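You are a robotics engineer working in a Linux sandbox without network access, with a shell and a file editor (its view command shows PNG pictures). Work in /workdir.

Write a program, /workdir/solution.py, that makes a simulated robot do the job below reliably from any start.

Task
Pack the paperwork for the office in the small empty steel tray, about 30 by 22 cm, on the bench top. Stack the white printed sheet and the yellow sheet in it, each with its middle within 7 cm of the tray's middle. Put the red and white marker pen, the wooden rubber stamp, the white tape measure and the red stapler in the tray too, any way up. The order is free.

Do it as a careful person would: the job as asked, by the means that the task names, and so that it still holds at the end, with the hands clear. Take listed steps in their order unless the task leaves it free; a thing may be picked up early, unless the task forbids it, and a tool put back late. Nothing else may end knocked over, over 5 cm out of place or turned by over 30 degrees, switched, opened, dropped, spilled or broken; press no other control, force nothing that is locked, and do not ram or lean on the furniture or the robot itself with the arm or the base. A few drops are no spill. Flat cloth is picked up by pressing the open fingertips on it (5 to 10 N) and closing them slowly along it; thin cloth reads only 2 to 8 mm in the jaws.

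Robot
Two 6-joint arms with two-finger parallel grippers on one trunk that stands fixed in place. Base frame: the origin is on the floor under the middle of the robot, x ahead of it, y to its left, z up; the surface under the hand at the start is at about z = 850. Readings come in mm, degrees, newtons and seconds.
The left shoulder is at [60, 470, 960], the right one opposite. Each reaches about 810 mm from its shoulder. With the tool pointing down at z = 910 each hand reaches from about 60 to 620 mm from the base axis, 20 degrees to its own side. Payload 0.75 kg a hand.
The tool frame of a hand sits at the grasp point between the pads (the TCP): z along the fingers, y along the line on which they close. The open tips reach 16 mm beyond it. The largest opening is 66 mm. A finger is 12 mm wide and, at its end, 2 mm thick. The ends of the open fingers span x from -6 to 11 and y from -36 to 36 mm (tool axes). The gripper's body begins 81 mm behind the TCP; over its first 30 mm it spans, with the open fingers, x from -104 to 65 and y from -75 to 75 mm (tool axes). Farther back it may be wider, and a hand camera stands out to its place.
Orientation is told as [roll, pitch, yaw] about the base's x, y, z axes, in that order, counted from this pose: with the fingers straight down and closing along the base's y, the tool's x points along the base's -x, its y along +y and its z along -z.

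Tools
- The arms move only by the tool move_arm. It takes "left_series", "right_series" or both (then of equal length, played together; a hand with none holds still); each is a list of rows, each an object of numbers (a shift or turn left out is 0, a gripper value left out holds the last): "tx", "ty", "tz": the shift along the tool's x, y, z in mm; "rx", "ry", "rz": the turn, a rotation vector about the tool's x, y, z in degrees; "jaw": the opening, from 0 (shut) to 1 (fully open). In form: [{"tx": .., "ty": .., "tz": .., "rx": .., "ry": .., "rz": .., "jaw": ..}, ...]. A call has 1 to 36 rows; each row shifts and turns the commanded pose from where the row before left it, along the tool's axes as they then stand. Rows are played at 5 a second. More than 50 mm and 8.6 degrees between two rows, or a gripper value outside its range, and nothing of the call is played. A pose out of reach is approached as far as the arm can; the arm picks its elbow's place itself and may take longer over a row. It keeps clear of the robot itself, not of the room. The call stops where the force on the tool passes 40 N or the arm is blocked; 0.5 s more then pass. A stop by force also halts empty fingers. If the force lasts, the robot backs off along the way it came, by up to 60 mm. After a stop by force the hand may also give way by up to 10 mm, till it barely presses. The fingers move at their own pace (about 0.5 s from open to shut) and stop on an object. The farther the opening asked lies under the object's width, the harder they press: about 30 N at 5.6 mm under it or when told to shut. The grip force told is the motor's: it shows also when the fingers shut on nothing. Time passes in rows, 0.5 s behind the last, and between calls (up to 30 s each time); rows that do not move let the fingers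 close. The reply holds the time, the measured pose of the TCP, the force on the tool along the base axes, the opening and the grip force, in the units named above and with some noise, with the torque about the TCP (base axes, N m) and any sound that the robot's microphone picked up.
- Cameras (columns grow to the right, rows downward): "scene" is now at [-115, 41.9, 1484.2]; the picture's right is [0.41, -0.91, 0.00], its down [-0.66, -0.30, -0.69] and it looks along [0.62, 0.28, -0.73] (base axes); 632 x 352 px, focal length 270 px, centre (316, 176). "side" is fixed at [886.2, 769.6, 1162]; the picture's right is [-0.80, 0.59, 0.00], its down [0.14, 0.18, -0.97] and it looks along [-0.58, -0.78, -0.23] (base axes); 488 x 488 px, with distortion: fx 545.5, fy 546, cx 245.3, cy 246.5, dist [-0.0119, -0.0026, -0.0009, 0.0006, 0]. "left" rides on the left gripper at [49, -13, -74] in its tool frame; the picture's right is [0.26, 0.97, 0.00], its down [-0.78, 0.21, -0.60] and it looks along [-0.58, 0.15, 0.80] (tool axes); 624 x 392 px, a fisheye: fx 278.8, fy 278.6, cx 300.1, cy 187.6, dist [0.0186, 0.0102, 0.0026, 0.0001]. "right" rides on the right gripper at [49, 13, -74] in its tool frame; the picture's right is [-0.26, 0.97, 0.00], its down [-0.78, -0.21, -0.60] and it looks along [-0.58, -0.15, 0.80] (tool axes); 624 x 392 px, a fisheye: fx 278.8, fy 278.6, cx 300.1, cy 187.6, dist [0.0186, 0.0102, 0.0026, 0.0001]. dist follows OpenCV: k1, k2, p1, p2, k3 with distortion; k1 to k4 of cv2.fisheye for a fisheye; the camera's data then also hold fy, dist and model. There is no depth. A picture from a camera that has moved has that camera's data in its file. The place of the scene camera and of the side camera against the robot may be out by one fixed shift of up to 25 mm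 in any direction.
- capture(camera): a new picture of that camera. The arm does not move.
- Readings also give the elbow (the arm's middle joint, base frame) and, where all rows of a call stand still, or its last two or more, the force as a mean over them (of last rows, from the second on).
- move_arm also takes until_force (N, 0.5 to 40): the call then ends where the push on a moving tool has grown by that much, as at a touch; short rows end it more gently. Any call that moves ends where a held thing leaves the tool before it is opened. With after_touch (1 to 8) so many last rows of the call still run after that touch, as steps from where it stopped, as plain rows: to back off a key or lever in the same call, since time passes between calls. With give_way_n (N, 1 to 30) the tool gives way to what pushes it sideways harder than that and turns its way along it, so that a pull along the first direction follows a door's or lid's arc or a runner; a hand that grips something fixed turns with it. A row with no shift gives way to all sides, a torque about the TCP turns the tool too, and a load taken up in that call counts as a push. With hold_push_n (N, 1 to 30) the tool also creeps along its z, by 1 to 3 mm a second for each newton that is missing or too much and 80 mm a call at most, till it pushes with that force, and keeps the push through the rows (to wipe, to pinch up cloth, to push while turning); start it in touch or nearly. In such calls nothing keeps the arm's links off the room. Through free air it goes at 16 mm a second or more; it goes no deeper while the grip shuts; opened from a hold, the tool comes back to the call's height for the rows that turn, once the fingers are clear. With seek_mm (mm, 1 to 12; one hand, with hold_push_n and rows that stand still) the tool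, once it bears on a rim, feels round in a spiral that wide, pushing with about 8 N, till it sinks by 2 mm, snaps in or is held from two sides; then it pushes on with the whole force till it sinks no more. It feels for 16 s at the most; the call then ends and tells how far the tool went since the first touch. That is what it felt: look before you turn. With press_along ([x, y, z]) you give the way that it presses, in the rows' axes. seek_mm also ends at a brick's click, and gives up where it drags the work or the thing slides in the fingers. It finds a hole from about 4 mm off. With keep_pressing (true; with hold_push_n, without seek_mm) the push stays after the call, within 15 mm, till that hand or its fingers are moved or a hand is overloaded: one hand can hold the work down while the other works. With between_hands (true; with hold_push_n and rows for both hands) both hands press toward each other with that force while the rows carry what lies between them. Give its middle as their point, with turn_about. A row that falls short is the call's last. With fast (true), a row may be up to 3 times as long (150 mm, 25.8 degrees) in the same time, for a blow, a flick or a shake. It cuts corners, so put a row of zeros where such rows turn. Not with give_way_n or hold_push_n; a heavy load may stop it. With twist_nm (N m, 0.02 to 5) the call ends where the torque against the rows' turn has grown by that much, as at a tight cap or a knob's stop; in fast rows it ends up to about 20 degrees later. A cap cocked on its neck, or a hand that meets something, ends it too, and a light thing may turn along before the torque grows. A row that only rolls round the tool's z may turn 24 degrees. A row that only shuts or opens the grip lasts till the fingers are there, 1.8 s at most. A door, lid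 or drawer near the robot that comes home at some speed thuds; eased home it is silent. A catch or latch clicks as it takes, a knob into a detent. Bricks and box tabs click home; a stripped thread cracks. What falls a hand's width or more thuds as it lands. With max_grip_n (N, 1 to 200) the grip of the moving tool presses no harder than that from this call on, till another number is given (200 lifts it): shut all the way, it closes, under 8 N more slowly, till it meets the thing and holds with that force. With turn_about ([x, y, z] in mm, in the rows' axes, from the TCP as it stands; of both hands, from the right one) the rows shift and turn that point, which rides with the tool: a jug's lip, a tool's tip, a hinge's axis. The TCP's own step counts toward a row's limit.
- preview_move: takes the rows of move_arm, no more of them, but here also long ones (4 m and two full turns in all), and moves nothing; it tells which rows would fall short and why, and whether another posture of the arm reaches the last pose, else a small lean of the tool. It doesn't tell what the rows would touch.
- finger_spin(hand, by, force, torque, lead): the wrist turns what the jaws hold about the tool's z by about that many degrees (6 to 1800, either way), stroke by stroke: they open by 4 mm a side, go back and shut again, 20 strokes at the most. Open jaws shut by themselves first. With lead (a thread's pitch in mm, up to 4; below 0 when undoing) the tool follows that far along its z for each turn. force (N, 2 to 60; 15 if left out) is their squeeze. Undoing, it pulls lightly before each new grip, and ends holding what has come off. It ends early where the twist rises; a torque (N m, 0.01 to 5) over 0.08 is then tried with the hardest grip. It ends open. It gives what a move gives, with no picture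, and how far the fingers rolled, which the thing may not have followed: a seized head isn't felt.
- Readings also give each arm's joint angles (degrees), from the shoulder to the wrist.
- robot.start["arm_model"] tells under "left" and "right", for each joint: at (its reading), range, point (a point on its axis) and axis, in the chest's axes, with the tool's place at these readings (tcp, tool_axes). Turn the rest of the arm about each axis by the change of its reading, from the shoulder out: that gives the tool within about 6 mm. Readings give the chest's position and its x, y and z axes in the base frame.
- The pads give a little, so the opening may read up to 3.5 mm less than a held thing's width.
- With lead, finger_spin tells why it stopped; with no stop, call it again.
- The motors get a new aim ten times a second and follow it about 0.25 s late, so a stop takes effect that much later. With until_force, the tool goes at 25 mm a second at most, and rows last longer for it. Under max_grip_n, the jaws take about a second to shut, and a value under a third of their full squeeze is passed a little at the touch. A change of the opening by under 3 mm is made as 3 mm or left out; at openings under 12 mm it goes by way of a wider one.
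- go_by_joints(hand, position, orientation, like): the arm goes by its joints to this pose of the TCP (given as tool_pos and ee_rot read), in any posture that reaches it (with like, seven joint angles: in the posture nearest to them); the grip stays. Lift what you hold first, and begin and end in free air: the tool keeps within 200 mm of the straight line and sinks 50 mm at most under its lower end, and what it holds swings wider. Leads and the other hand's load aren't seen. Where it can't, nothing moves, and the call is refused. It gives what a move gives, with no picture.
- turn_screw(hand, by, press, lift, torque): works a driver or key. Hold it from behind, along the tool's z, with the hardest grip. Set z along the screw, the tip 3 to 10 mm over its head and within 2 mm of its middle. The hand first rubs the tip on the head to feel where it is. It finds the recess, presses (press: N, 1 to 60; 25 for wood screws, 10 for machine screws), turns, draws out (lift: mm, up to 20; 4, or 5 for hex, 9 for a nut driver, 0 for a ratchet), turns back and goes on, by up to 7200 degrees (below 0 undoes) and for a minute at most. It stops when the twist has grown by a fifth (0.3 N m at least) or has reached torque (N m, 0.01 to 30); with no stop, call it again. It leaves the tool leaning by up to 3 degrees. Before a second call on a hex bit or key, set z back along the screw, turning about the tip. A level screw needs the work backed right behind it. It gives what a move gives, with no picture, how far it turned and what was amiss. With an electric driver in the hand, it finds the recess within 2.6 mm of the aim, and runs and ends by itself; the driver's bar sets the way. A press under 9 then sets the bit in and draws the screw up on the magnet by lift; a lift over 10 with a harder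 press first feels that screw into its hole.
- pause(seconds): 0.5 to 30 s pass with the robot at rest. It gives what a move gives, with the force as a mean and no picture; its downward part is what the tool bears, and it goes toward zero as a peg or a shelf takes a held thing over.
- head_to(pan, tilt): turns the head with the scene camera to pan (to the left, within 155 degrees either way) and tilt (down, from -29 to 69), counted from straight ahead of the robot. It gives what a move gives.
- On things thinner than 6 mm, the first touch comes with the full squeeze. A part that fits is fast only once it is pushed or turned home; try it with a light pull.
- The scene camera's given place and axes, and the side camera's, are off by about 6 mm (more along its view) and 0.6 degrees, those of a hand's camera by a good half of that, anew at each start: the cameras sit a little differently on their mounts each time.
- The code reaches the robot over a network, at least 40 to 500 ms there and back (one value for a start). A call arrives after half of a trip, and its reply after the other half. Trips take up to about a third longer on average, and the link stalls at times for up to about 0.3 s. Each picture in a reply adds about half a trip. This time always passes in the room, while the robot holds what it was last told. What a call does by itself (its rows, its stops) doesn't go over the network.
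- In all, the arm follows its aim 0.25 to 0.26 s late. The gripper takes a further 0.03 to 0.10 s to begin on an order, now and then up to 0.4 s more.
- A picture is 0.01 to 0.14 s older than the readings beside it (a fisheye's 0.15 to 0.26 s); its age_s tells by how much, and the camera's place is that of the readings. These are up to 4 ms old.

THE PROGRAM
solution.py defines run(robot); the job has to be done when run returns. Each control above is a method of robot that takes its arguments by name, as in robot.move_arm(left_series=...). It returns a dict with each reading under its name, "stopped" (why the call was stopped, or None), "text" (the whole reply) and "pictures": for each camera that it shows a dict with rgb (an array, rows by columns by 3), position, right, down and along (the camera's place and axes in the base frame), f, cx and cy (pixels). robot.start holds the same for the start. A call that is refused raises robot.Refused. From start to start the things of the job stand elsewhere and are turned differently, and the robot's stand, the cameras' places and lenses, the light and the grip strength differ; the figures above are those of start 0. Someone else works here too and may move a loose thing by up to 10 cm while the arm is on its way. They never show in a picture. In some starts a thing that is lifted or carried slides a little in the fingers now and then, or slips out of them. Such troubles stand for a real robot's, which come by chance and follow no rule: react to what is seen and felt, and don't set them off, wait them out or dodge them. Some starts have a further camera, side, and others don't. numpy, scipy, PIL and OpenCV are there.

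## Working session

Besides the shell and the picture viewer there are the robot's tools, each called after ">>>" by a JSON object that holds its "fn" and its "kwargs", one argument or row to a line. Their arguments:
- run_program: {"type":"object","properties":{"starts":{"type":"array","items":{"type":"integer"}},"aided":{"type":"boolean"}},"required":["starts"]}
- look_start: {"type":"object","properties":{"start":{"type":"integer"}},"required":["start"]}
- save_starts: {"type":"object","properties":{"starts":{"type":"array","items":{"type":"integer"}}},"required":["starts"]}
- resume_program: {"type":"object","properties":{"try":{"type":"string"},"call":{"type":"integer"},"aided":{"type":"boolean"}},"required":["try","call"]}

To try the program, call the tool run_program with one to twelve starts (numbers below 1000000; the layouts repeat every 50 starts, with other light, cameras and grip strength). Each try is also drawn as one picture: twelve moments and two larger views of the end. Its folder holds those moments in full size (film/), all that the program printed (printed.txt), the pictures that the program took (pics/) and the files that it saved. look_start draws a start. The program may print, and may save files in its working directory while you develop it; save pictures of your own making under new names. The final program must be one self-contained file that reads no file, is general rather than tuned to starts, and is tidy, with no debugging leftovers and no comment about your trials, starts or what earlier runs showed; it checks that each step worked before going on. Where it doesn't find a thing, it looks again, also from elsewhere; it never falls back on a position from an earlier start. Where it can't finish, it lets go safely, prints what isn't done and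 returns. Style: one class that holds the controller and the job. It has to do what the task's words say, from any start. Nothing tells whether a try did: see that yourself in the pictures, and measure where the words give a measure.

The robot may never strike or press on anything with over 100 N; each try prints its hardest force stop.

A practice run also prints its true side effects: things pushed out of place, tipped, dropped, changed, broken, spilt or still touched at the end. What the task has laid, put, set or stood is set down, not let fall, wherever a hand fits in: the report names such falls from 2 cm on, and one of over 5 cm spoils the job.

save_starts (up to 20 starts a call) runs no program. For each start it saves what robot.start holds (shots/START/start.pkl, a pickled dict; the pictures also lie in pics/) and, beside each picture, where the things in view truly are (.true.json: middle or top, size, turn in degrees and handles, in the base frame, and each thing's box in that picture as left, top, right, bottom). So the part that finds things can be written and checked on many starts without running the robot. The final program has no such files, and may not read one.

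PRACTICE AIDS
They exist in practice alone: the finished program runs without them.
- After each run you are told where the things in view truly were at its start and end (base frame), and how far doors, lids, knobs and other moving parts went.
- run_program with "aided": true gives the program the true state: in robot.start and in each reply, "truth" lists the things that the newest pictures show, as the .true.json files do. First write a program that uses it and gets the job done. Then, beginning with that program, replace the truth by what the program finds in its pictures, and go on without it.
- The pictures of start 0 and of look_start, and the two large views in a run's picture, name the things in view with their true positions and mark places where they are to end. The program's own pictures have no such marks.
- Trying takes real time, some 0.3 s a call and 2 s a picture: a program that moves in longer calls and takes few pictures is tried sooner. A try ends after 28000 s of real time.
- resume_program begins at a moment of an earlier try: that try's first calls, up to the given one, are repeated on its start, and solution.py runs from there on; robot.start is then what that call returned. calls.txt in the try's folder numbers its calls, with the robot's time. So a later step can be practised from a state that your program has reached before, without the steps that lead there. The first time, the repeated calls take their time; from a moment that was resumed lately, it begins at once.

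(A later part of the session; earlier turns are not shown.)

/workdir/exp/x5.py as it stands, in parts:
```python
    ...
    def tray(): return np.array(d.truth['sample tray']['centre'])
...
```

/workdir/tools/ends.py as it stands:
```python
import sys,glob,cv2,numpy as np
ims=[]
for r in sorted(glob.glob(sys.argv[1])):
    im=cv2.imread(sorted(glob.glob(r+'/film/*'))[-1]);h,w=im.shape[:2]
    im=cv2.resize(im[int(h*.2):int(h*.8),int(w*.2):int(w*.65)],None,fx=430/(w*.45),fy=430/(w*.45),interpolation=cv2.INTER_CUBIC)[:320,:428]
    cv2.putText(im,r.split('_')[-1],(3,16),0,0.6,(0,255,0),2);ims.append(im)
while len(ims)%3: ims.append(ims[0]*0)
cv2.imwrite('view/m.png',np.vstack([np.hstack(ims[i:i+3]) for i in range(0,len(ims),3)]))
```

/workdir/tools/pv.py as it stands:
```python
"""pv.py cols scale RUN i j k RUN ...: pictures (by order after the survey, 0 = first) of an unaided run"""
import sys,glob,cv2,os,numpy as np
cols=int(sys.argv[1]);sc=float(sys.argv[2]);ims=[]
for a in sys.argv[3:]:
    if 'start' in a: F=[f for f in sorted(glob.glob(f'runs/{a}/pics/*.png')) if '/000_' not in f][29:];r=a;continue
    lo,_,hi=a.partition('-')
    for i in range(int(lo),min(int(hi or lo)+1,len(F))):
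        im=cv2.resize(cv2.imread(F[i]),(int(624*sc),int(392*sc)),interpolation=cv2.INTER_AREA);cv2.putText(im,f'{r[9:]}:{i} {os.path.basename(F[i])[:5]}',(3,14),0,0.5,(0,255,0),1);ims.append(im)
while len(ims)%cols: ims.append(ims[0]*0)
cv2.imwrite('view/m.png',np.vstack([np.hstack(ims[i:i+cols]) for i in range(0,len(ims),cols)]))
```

View /workdir/view/m.png

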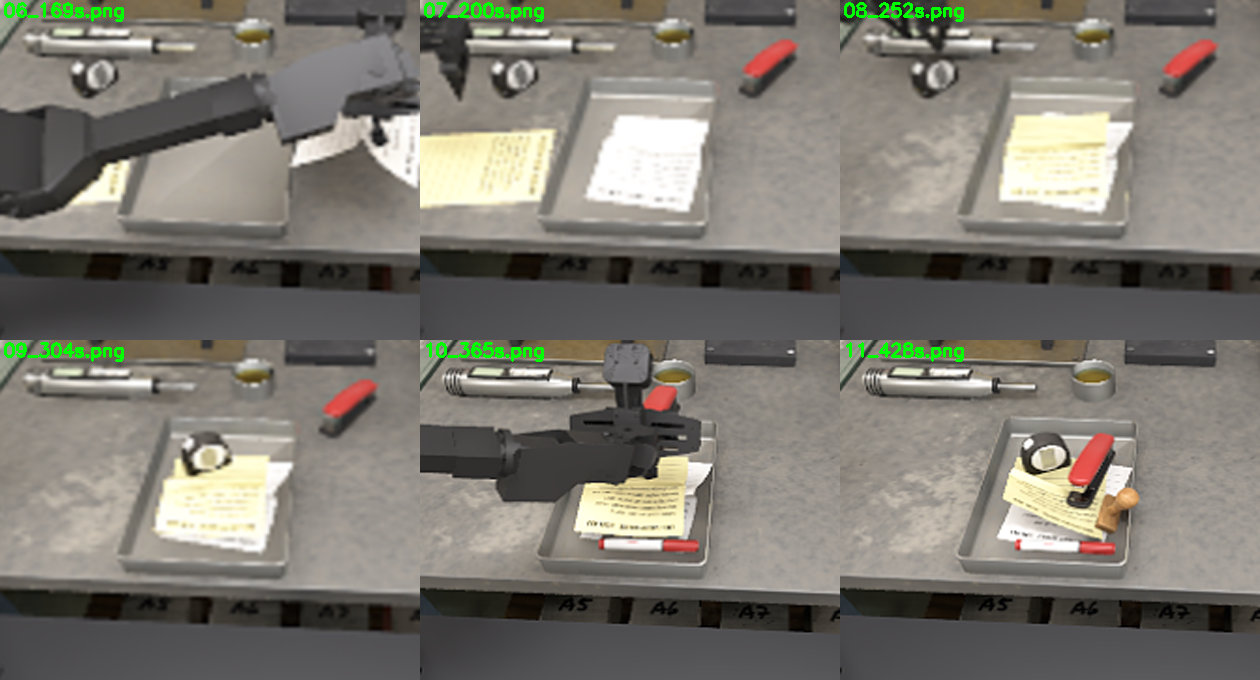

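>>> {"fn": "run_program", "kwargs": {
  "starts": [158,177,156,183,178,230]
}}

```text
start 158: the program ran to its end; ended at 428 s after 202 calls; force stops 0; side effects: none; picture: runs/060_start158/film.png
truly, at the start (base frame, mm): cube test sheet middle [360.0, -140.0, 850.0], its own corners [[443.0, -42.0, 850.0], [295.0, -29.0, 850.0], [277.0, -238.0, 850.0], [425.0, -251.0, 850.0]], 100% lying open; sample tray middle [471.0, 103.0, 872.0], turned -1.0 degrees; delivery note middle [360.0, 340.0, 850.0], its own corners [[421.0, 453.0, 850.0], [274.0, 435.0, 850.0], [299.0, 227.0, 850.0], [446.0, 245.0, 850.0]], 100% lying open; marker pen middle [564.0, -324.0, 859.0], turned 107.0 degrees; rubber stamp middle [341.0, -311.0, 889.0], turned 81.0 degrees; stapler middle [669.0, -172.0, 866.0], turned -150.0 degrees; tape measure middle [565.0, 283.0, 883.0], turned 49.0 degrees; rebound hammer plunger middle [650.0, 218.0, 875.0], slid to -0.0 (shut 0.0, open 60.0); mould oil pot middle [680.0, 80.0, 872.0], turned -90.0 degrees; rebound hammer middle [650.0, 370.0, 877.0], turned -90.0 degrees
truly, at the end (base frame, mm): cube test sheet middle [441.0, 111.0, 855.0], its own corners [[358.0, 198.0, 854.0], [335.0, 52.0, 854.0], [526.0, 24.0, 856.0], [545.0, 171.0, 854.0]], 94% lying open; sample tray middle [471.0, 103.0, 872.0], turned -1.0 degrees; delivery note middle [461.0, 107.0, 858.0], its own corners [[562.0, 44.0, 854.0], [546.0, 191.0, 854.0], [354.0, 164.0, 855.0], [383.0, 18.0, 854.0]], 92% lying open; marker pen middle [367.0, 86.0, 863.0], turned 103.0 degrees; rubber stamp middle [568.0, 47.0, 893.0], turned 83.0 degrees; stapler middle [423.0, 95.0, 871.0], turned -86.0 degrees; tape measure middle [513.0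, 146.0, 888.0], turned 25.0 degrees; probe thermometer middle [290.0, -720.0, 860.0], turned -90.0 degrees; mould of fresh concrete middle [590.0, -600.0, 906.0], turned -90.0 degrees; duster middle [365.0, 765.0, 863.0], its own corners [[426.0, 837.0, 852.0], [437.0, 762.0, 856.0], [282.0, 723.0, 851.0], [316.0, 818.0, 851.0]], 36% lying open; cover meter middle [400.0, -781.0, 893.0], turned -90.0 degrees; rebound hammer middle [650.0, 370.0, 877.0], turned -90.0 degrees; bench scale tare button middle [694.0, -460.0, 914.0], slid to -0.0 (shut 0.0, open 2.0); mould of fresh concrete middle [590.0, -770.0, 906.0], turned -90.0 degrees
truly, parts that move: rebound hammer plunger slides from 0 (shut) to 60 (open) mm: -0 at the start, -0 to -0 on the way, -0 at the end; bench scale tare button slides from 0 (shut) to 2 (open) mm: -0 at the start, -0 to -0 on the way, -0 at the end; ultrasonic pulse tester sliding probe slides from 0 (shut) to 46 (open) mm: 0 at the start, 0 to 0 on the way, 0 at the end; reference stone chest basalt drawer slides from 0 (shut) to 270 (open) mm: 0 at the start, 0 to 0 on the way, 0 at the end; ultrasonic pulse tester pulse button slides from 0 (shut) to 4 (open) mm: -0 at the start, -0 to -0 on the way, -0 at the end; ultrasonic pulse tester power switch turns from 0 (shut) to 60 (open) degrees: 0 at the start, 0 to 0 on the way, 0 at the end; cube height gauge jaw slides from 0 (shut) to 80 (open) mm: 0.3 at the start, 0.3 to 0.3 on the way, 0.3 at the end; stapler arm turns from 0 (shut) to 9 (open) degrees: -0 at the start, -0 to -0 on the way, -0 at the end
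Everything is in the tray.

start 177: the program ran to its end; ended at 365 s after 185 calls; force stops 2, the hardest at 40 N; side effects: none; picture: runs/060_start177/film.png
truly, at the start (base frame, mm): cube test sheet middle [410.0, -140.0, 850.0], its own corners [[493.0, -42.0, 850.0], [345.0, -29.0, 850.0], [327.0, -238.0, 850.0], [475.0, -251.0, 850.0]], 100% lying open; sample tray middle [440.0, 100.0, 872.0], turned 0.0 degrees; delivery note middle [410.0, 340.0, 850.0], its own corners [[471.0, 453.0, 850.0], [324.0, 435.0, 850.0], [349.0, 227.0, 850.0], [496.0, 245.0, 850.0]], 100% lying open; marker pen middle [502.0, -331.0, 859.0], turned -145.0 degrees; rubber stamp middle [381.0, -413.0, 889.0], turned -61.0 degrees; stapler middle [646.0, -159.0, 866.0], turned -157.0 degrees; tape measure middle [608.0, 270.0, 883.0], turned -111.0 degrees; stapler arm middle [645.0, -160.0, 891.0], turned to -0.0 degrees (shut 0.0, open 9.0); rebound hammer plunger middle [700.0, 217.0, 875.0], slid to -0.0 (shut 0.0, open 60.0); mould oil pot middle [730.0, 80.0, 872.0], turned -90.0 degrees
truly, at the end (base frame, mm): cube test sheet middle [413.0, 103.0, 856.0], its own corners [[332.0, 194.0, 854.0], [304.0, 48.0, 854.0], [495.0, 14.0, 854.0], [520.0, 160.0, 854.0]], 94% lying open; sample tray middle [440.0, 100.0, 872.0], turned 0.0 degrees; delivery note middle [436.0, 102.0, 857.0], its own corners [[530.0, 34.0, 854.0], [519.0, 182.0, 854.0], [346.0, 171.0, 855.0], [350.0, 23.0, 854.0]], 87% lying open; marker pen middle [345.0, 90.0, 862.0], turned -89.0 degrees; rubber stamp middle [535.0, 48.0, 893.0], turned -65.0 degrees; stapler middle [434.0, 93.0, 873.0], turned -106.0 degrees; tape measure middle [507.0, 129.0, 888.0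], turned -135.0 degrees; probe thermometer middle [340.0, -720.0, 860.0], turned -90.0 degrees; duster middle [415.0, 765.0, 863.0], its own corners [[477.0, 837.0, 852.0], [487.0, 762.0, 856.0], [332.0, 723.0, 851.0], [366.0, 818.0, 851.0]], 36% lying open; mould of fresh concrete middle [640.0, -600.0, 906.0], turned -90.0 degrees; cover meter middle [450.0, -781.0, 893.0], turned -90.0 degrees; mould of fresh concrete middle [640.0, -770.0, 906.0], turned -90.0 degrees; bench scale tare button middle [744.0, -460.0, 914.0], slid to -0.0 (shut 0.0, open 2.0); rebound hammer middle [700.0, 370.0, 877.0], turned -90.0 degrees
truly, parts that move: stapler arm turns from 0 (shut) to 9 (open) degrees: -0 at the start, -0 to -0 on the way, -0 at the end; rebound hammer plunger slides from 0 (shut) to 60 (open) mm: -0 at the start, -0 to -0 on the way, -0 at the end; bench scale tare button slides from 0 (shut) to 2 (open) mm: -0 at the start, -0 to -0 on the way, -0 at the end; ultrasonic pulse tester sliding probe slides from 0 (shut) to 46 (open) mm: 0 at the start, 0 to 0 on the way, 0 at the end; ultrasonic pulse tester power switch turns from 0 (shut) to 60 (open) degrees: 0 at the start, 0 to 0 on the way, 0 at the end; ultrasonic pulse tester pulse button slides from 0 (shut) to 4 (open) mm: -0 at the start, -0 to -0 on the way, -0 at the end; cube height gauge jaw slides from 0 (shut) to 80 (open) mm: 0.3 at the start, 0.3 to 0.3 on the way, 0.3 at the end; tag printer print button slides from 0 (shut) to 4 (open) mm: -0 at the start, -0 to -0 on the way, -0 at the end
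Everything is in the tray.

start 156: the program ran to its end; ended at 402 s after 186 calls; force stops 1, the hardest at 40 N; side effects: none; picture: runs/060_start156/film.png
truly, at the start (base frame, mm): cube test sheet middle [360.0, -90.0, 850.0], its own corners [[443.0, 8.0, 850.0], [295.0, 21.0, 850.0], [277.0, -188.0, 850.0], [425.0, -201.0, 850.0]], 100% lying open; sample tray middle [390.0, 150.0, 872.0], turned 0.0 degrees; delivery note middle [360.0, 390.0, 850.0], its own corners [[421.0, 503.0, 850.0], [274.0, 485.0, 850.0], [299.0, 277.0, 850.0], [446.0, 295.0, 850.0]], 100% lying open; marker pen middle [524.0, -263.0, 859.0], turned -30.0 degrees; rubber stamp middle [295.0, -238.0, 889.0], turned -48.0 degrees; stapler middle [530.0, -128.0, 866.0], turned -179.0 degrees; tape measure middle [577.0, 370.0, 883.0], turned 62.0 degrees; stapler arm middle [529.0, -128.0, 891.0], turned to -0.0 degrees (shut 0.0, open 9.0); rebound hammer plunger middle [650.0, 267.0, 875.0], slid to -0.0 (shut 0.0, open 60.0); mould oil pot middle [680.0, 130.0, 872.0], turned -90.0 degrees
truly, at the end (base frame, mm): cube test sheet middle [363.0, 150.0, 855.0], its own corners [[271.0, 239.0, 854.0], [252.0, 92.0, 854.0], [448.0, 59.0, 854.0], [478.0, 204.0, 854.0]], 100% lying open; sample tray middle [390.0, 150.0, 872.0], turned 0.0 degrees; delivery note middle [381.0, 149.0, 857.0], its own corners [[485.0, 92.0, 854.0], [462.0, 238.0, 854.0], [271.0, 202.0, 855.0], [303.0, 57.0, 854.0]], 93% lying open; marker pen middle [271.0, 130.0, 863.0], turned 71.0 degrees; rubber stamp middle [489.0, 93.0, 893.0], turned 0.0 degrees; stapler middle [362.0, 139.0, 875.0], turned -119.0 degrees; tape measure middle [460.0, 175.0, 888.0], turned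 29.0 degrees; probe thermometer middle [290.0, -670.0, 860.0], turned -90.0 degrees; mould of fresh concrete middle [590.0, -550.0, 906.0], turned -90.0 degrees; cover meter middle [400.0, -731.0, 893.0], turned -90.0 degrees; mould of fresh concrete middle [590.0, -720.0, 906.0], turned -90.0 degrees; rebound hammer middle [650.0, 420.0, 877.0], turned -90.0 degrees; duster middle [365.0, 815.0, 863.0], its own corners [[427.0, 887.0, 852.0], [437.0, 812.0, 856.0], [282.0, 773.0, 851.0], [316.0, 868.0, 851.0]], 36% lying open; bench scale tare button middle [694.0, -410.0, 914.0], slid to -0.0 (shut 0.0, open 2.0); stapler arm middle [359.0, 138.0, 900.0], turned to -0.0 degrees (shut 0.0, open 9.0); concrete cube middle [350.0, -900.0, 900.0], turned -90.0 degrees
truly, parts that move: stapler arm turns from 0 (shut) to 9 (open) degrees: -0 at the start, -0 to -0 on the way, -0 at the end; rebound hammer plunger slides from 0 (shut) to 60 (open) mm: -0 at the start, -0 to -0 on the way, -0 at the end; bench scale tare button slides from 0 (shut) to 2 (open) mm: -0 at the start, -0 to -0 on the way, -0 at the end; ultrasonic pulse tester sliding probe slides from 0 (shut) to 46 (open) mm: 0 at the start, 0 to 0 on the way, 0 at the end; ultrasonic pulse tester power switch turns from 0 (shut) to 60 (open) degrees: 0 at the start, 0 to 0 on the way, 0 at the end; ultrasonic pulse tester pulse button slides from 0 (shut) to 4 (open) mm: -0 at the start, -0 to -0 on the way, -0 at the end; cube height gauge jaw slides from 0 (shut) to 80 (open) mm: 0.3 at the start, 0.3 to 0.3 on the way, 0.3 at the end; tag printer print button slides from 0 (shut) to 4 (open) mm: -0 at the start, -0 to -0 on the way, -0 at the end
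Everything is in the tray.

start 183: the program ran to its end; ended at 515 s after 227 calls; force stops 3, the hardest at 40 N; side effects: none; picture: runs/060_start183/film.png
truly, at the start (base frame, mm): cube test sheet middle [360.0, -90.0, 850.0], its own corners [[443.0, 8.0, 850.0], [295.0, 21.0, 850.0], [277.0, -188.0, 850.0], [425.0, -201.0, 850.0]], 100% lying open; sample tray middle [390.0, 150.0, 872.0], turned 0.0 degrees; delivery note middle [360.0, 390.0, 850.0], its own corners [[421.0, 503.0, 850.0], [274.0, 485.0, 850.0], [299.0, 277.0, 850.0], [446.0, 295.0, 850.0]], 100% lying open; marker pen middle [465.0, -276.0, 859.0], turned 82.0 degrees; rubber stamp middle [314.0, -353.0, 889.0], turned 17.0 degrees; stapler middle [586.0, -78.0, 866.0], turned 170.0 degrees; tape measure middle [543.0, 329.0, 883.0], turned -64.0 degrees; stapler arm middle [585.0, -78.0, 891.0], turned to -0.0 degrees (shut 0.0, open 9.0); rebound hammer plunger middle [650.0, 267.0, 875.0], slid to -0.0 (shut 0.0, open 60.0); mould oil pot middle [680.0, 130.0, 872.0], turned -90.0 degrees; rebound hammer middle [650.0, 420.0, 877.0], turned -90.0 degrees
truly, at the end (base frame, mm): cube test sheet middle [376.0, 119.0, 859.0], its own corners [[475.0, 53.0, 854.0], [459.0, 200.0, 854.0], [280.0, 187.0, 864.0], [287.0, 43.0, 870.0]], 88% lying open; sample tray middle [390.0, 150.0, 872.0], turned 0.0 degrees; delivery note middle [382.0, 155.0, 858.0], its own corners [[481.0, 85.0, 854.0], [474.0, 233.0, 854.0], [283.0, 224.0, 867.0], [290.0, 77.0, 857.0]], 93% lying open; marker pen middle [262.0, 128.0, 863.0], turned 97.0 degrees; rubber stamp middle [474.0, 95.0, 893.0], turned 51.0 degrees; stapler middle [373.0, 168.0, 875.0], turned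 -121.0 degrees; tape measure middle [458.0, 173.0, 888.0], turned 54.0 degrees; probe thermometer middle [290.0, -670.0, 860.0], turned -90.0 degrees; mould of fresh concrete middle [590.0, -550.0, 906.0], turned -90.0 degrees; cover meter middle [400.0, -731.0, 893.0], turned -90.0 degrees; mould of fresh concrete middle [590.0, -720.0, 906.0], turned -90.0 degrees; rebound hammer middle [650.0, 420.0, 877.0], turned -90.0 degrees; duster middle [365.0, 815.0, 863.0], its own corners [[427.0, 887.0, 852.0], [437.0, 812.0, 856.0], [282.0, 773.0, 851.0], [316.0, 868.0, 851.0]], 36% lying open; stapler arm middle [368.0, 168.0, 900.0], turned to -0.0 degrees (shut 0.0, open 9.0); bench scale tare button middle [694.0, -410.0, 914.0], slid to -0.0 (shut 0.0, open 2.0); concrete cube middle [350.0, -900.0, 900.0], turned -90.0 degrees
truly, parts that move: stapler arm turns from 0 (shut) to 9 (open) degrees: -0 at the start, -0 to -0 on the way, -0 at the end; rebound hammer plunger slides from 0 (shut) to 60 (open) mm: -0 at the start, -0 to -0 on the way, -0 at the end; bench scale tare button slides from 0 (shut) to 2 (open) mm: -0 at the start, -0 to -0 on the way, -0 at the end; ultrasonic pulse tester sliding probe slides from 0 (shut) to 46 (open) mm: 0 at the start, 0 to 0 on the way, 0 at the end; ultrasonic pulse tester power switch turns from 0 (shut) to 60 (open) degrees: 0 at the start, 0 to 0 on the way, 0 at the end; ultrasonic pulse tester pulse button slides from 0 (shut) to 4 (open) mm: -0 at the start, -0 to -0 on the way, -0 at the end; cube height gauge jaw slides from 0 (shut) to 80 (open) mm: 0.3 at the start, 0.3 to 0.3 on the way, 0.3 at the end; tag printer lid turns from 0 (shut) to 85 (open) degrees: -0 at the start, -0 to -0 on the way, -0 at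 the end
Everything is in the tray.

start 178: the program ran to its end; ended at 508 s after 231 calls; force stops 5, the hardest at 40 N; side effects: none; picture: runs/060_start178/film.png
truly, at the start (base frame, mm): cube test sheet middle [360.0, -140.0, 850.0], its own corners [[443.0, -42.0, 850.0], [295.0, -29.0, 850.0], [277.0, -238.0, 850.0], [425.0, -251.0, 850.0]], 100% lying open; sample tray middle [390.0, 100.0, 872.0], turned 0.0 degrees; delivery note middle [360.0, 340.0, 850.0], its own corners [[421.0, 453.0, 850.0], [274.0, 435.0, 850.0], [299.0, 227.0, 850.0], [446.0, 245.0, 850.0]], 100% lying open; marker pen middle [494.0, -397.0, 859.0], turned 4.0 degrees; rubber stamp middle [254.0, -359.0, 889.0], turned -178.0 degrees; stapler middle [579.0, -94.0, 866.0], turned 43.0 degrees; tape measure middle [589.0, 76.0, 883.0], turned -84.0 degrees; stapler arm middle [580.0, -93.0, 891.0], turned to -0.0 degrees (shut 0.0, open 9.0); rebound hammer plunger middle [650.0, 218.0, 875.0], slid to -0.0 (shut 0.0, open 60.0); mould oil pot middle [680.0, 80.0, 872.0], turned -90.0 degrees; rebound hammer middle [650.0, 370.0, 877.0], turned -90.0 degrees
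truly, at the end (base frame, mm): cube test sheet middle [363.0, 86.0, 856.0], its own corners [[456.0, 9.0, 854.0], [462.0, 157.0, 854.0], [267.0, 161.0, 857.0], [268.0, 13.0, 856.0]], 94% lying open; sample tray middle [390.0, 100.0, 872.0], turned 0.0 degrees; delivery note middle [385.0, 98.0, 860.0], its own corners [[481.0, 29.0, 854.0], [471.0, 177.0, 854.0], [288.0, 164.0, 857.0], [300.0, 17.0, 856.0]], 89% lying open; marker pen middle [279.0, 90.0, 862.0], turned 64.0 degrees; rubber stamp middle [491.0, 45.0, 893.0], turned -167.0 degrees; stapler middle [332.0, 89.0, 872.0], turned 60.0 degrees; tape measure middle [460.0, 140.0, 888.0], turned -57.0 degrees; probe thermometer middle [290.0, -720.0, 860.0], turned -90.0 degrees; mould of fresh concrete middle [590.0, -600.0, 906.0], turned -90.0 degrees; duster middle [365.0, 765.0, 863.0], its own corners [[426.0, 837.0, 852.0], [437.0, 762.0, 856.0], [282.0, 723.0, 851.0], [316.0, 818.0, 851.0]], 36% lying open; cover meter middle [400.0, -781.0, 893.0], turned -90.0 degrees; rebound hammer middle [650.0, 370.0, 877.0], turned -90.0 degrees; bench scale tare button middle [694.0, -460.0, 914.0], slid to -0.0 (shut 0.0, open 2.0); mould of fresh concrete middle [590.0, -770.0, 906.0], turned -90.0 degrees
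truly, parts that move: stapler arm turns from 0 (shut) to 9 (open) degrees: -0 at the start, -0 to -0 on the way, -0 at the end; rebound hammer plunger slides from 0 (shut) to 60 (open) mm: -0 at the start, -0 to -0 on the way, -0 at the end; bench scale tare button slides from 0 (shut) to 2 (open) mm: -0 at the start, -0 to -0 on the way, -0 at the end; ultrasonic pulse tester sliding probe slides from 0 (shut) to 46 (open) mm: 0 at the start, 0 to 0 on the way, 0 at the end; ultrasonic pulse tester power switch turns from 0 (shut) to 60 (open) degrees: 0 at the start, 0 to 0 on the way, 0 at the end; ultrasonic pulse tester pulse button slides from 0 (shut) to 4 (open) mm: -0 at the start, -0 to -0 on the way, -0 at the end; cube height gauge jaw slides from 0 (shut) to 80 (open) mm: 0.3 at the start, 0.3 to 0.3 on the way, 0.3 at the end; tag printer lid turns from 0 (shut) to 85 (open) degrees: -0 at the start, -0 to -0 on the way, -0 at the end
Everything is in the tray.

start 230: the program ran to its end; ended at 464 s after 227 calls; force stops 2, the hardest at 40 N; side effects: none; picture: runs/060_start230/film.png
truly, at the start (base frame, mm): cube test sheet middle [410.0, -90.0, 850.0], its own corners [[493.0, 8.0, 850.0], [345.0, 21.0, 850.0], [327.0, -188.0, 850.0], [475.0, -201.0, 850.0]], 100% lying open; sample tray middle [440.0, 150.0, 872.0], turned 0.0 degrees; delivery note middle [410.0, 390.0, 850.0], its own corners [[471.0, 503.0, 850.0], [324.0, 485.0, 850.0], [349.0, 277.0, 850.0], [496.0, 295.0, 850.0]], 100% lying open; marker pen middle [616.0, -259.0, 859.0], turned -95.0 degrees; rubber stamp middle [336.0, -343.0, 889.0], turned -113.0 degrees; stapler middle [659.0, -45.0, 866.0], turned 168.0 degrees; tape measure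 middle [753.0, 235.0, 883.0], turned -139.0 degrees; stapler arm middle [658.0, -45.0, 891.0], turned to -0.0 degrees (shut 0.0, open 9.0); rebound hammer plunger middle [700.0, 268.0, 875.0], slid to -0.0 (shut 0.0, open 60.0); mould oil pot middle [730.0, 130.0, 872.0], turned -90.0 degrees
truly, at the end (base frame, mm): cube test sheet middle [465.0, 136.0, 857.0], its own corners [[567.0, 71.0, 854.0], [556.0, 219.0, 854.0], [356.0, 194.0, 854.0], [383.0, 49.0, 854.0]], 94% lying open; sample tray middle [440.0, 150.0, 872.0], turned 0.0 degrees; delivery note middle [436.0, 152.0, 860.0], its own corners [[538.0, 93.0, 854.0], [512.0, 239.0, 854.0], [337.0, 216.0, 857.0], [350.0, 69.0, 856.0]], 89% lying open; marker pen middle [338.0, 123.0, 863.0], turned -85.0 degrees; rubber stamp middle [541.0, 93.0, 894.0], turned -128.0 degrees; stapler middle [433.0, 187.0, 876.0], turned -131.0 degrees; tape measure middle [514.0, 175.0, 888.0], turned -106.0 degrees; probe thermometer middle [340.0, -670.0, 860.0], turned -90.0 degrees; cover meter middle [450.0, -731.0, 893.0], turned -90.0 degrees; mould of fresh concrete middle [640.0, -550.0, 906.0], turned -90.0 degrees; stapler arm middle [428.0, 189.0, 901.0], turned to -0.0 degrees (shut 0.0, open 9.0); duster middle [415.0, 815.0, 863.0], its own corners [[476.0, 887.0, 852.0], [487.0, 812.0, 856.0], [332.0, 773.0, 851.0], [366.0, 868.0, 851.0]], 36% lying open; mould of fresh concrete middle [640.0, -720.0, 906.0], turned -90.0 degrees; rebound hammer middle [700.0, 420.0, 877.0], turned -90.0 degrees; bench scale tare button middle [744.0, -410.0, 914.0], slid to -0.0 (shut 0.0, open 2.0); concrete cube middle [400.0, -900.0, 900.0], turned -90.0 degrees
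truly, parts that move: stapler arm turns from 0 (shut) to 9 (open) degrees: -0 at the start, -0 to -0 on the way, -0 at the end; rebound hammer plunger slides from 0 (shut) to 60 (open) mm: -0 at the start, -0 to -0 on the way, -0 at the end; bench scale tare button slides from 0 (shut) to 2 (open) mm: -0 at the start, -0 to -0 on the way, -0 at the end; ultrasonic pulse tester sliding probe slides from 0 (shut) to 46 (open) mm: 0 at the start, 0 to 0 on the way, 0 at the end; ultrasonic pulse tester power switch turns from 0 (shut) to 60 (open) degrees: 0 at the start, 0 to 0 on the way, 0 at the end; ultrasonic pulse tester pulse button slides from 0 (shut) to 4 (open) mm: -0 at the start, -0 to -0 on the way, -0 at the end; cube height gauge jaw slides from 0 (shut) to 80 (open) mm: 0.3 at the start, 0.3 to 0.3 on the way, 0.3 at the end; tag printer print button slides from 0 (shut) to 4 (open) mm: -0 at the start, -0 to -0 on the way, -0 at the end
Everything is in the tray.
```

```bash
cd /workdir && python3 - <<'E'
import numpy as np
# tray(x,y,yaw), white, yellow, marker, stamp, stapler, tape : true end places from the run reports
D={97:((390,150,0),(384,137),(391,153),(287,126,863),(347,56,894),(432,105,876),(459,180,888)),
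159:((389,150,0),(386,144),(385,152),(298,129,863),(289,194,893),(443,103,873),(464,192,888)),
168:((390,150,0),(375,150),(384,149),(292,134,863),(488,77,893),(347,135,871),(461,189,888)),
170:((390,150,0),(376,148),(376,153),(292,109,865),(291,177,894),(392,141,873),(463,179,888)),
172:((426,140,3),(398,151),(406,138),(317,119,863),(529,92,893),(403,115,878),(504,166,888)),
176:((390,150,0),(390,154),(388,151),(274,148,863),(483,97,893),(388,173,874),(459,192,888)),
158:((471,103,-1),(441,111),(461,107),(367,86,863),(568,47,893),(423,95,871),(513,146,888)),
177:((440,100,0),(413,103),(436,102),(345,90,862),(535,48,893),(434,93,873),(507,129,888)),
156:((390,150,0),(363,150),(381,149),(271,130,863),(489,93,893),(362,139,875),(460,175,888)),
183:((390,150,0),(376,119),(382,155),(262,128,863),(474,95,893),(373,168,875),(458,173,888)),
178:((390,100,0),(363,86),(385,98),(279,90,862),(491,45,893),(332,89,872),(460,140,888)),
230:((440,150,0),(465,136),(436,152),(338,123,863),(541,93,894),(433,187,876),(514,175,888))}
for k,(t,w,y,*S) in D.items():
    a=np.radians(t[2]);R=np.array([[np.cos(a),-np.sin(a)],[np.sin(a),np.cos(a)]])
    print(k,'sheets off',[round(np.hypot(*(np.subtract(s,t[:2])))) for s in (w,y)],'solids inside wall by',[round(((150,110)-abs(np.subtract(s[:2],t[:2])@R)).min()) for s in S])
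E
python3 tools/ends.py 'runs/060_*' && cp view/m.png view/e60.png
for s in 059_start159 059_start170 059_start172 060_start158 060_start183 060_start178 060_start230; do python3 tools/pv.py 7 0.34 $s 0-41 && cp view/m.png view/m_${s#*start}.png; done
for r in runs/059_* runs/060_*; do echo $r $(ls $r/pics/*.png | grep -v scene | wc -l); done
```

```text
97 sheets off [14, 3] solids inside wall by [47, 16, 65, 80]
159 sheets off [7, 4] solids inside wall by [59, 50, 63, 68]
168 sheets off [15, 6] solids inside wall by [52, 37, 95, 71]
170 sheets off [14, 14] solids inside wall by [52, 51, 101, 77]
172 sheets off [30, 20] solids inside wall by [40, 50, 86, 71]
176 sheets off [4, 2] solids inside wall by [34, 57, 87, 68]
158 sheets off [31, 11] solids inside wall by [46, 52, 101, 66]
177 sheets off [27, 4] solids inside wall by [55, 55, 103, 81]
156 sheets off [27, 9] solids inside wall by [31, 51, 99, 80]
183 sheets off [34, 9] solids inside wall by [22, 55, 92, 82]
178 sheets off [30, 5] solids inside wall by [39, 49, 92, 70]
230 sheets off [29, 4] solids inside wall by [48, 49, 73, 76]
runs/059_start159 59
runs/059_start168 53
runs/059_start170 60
runs/059_start172 62
runs/059_start176 53
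runs/059_start97 53
runs/060_start156 53
runs/060_start158 56
runs/060_start177 53
runs/060_start178 64
runs/060_start183 67
runs/060_start230 68
```

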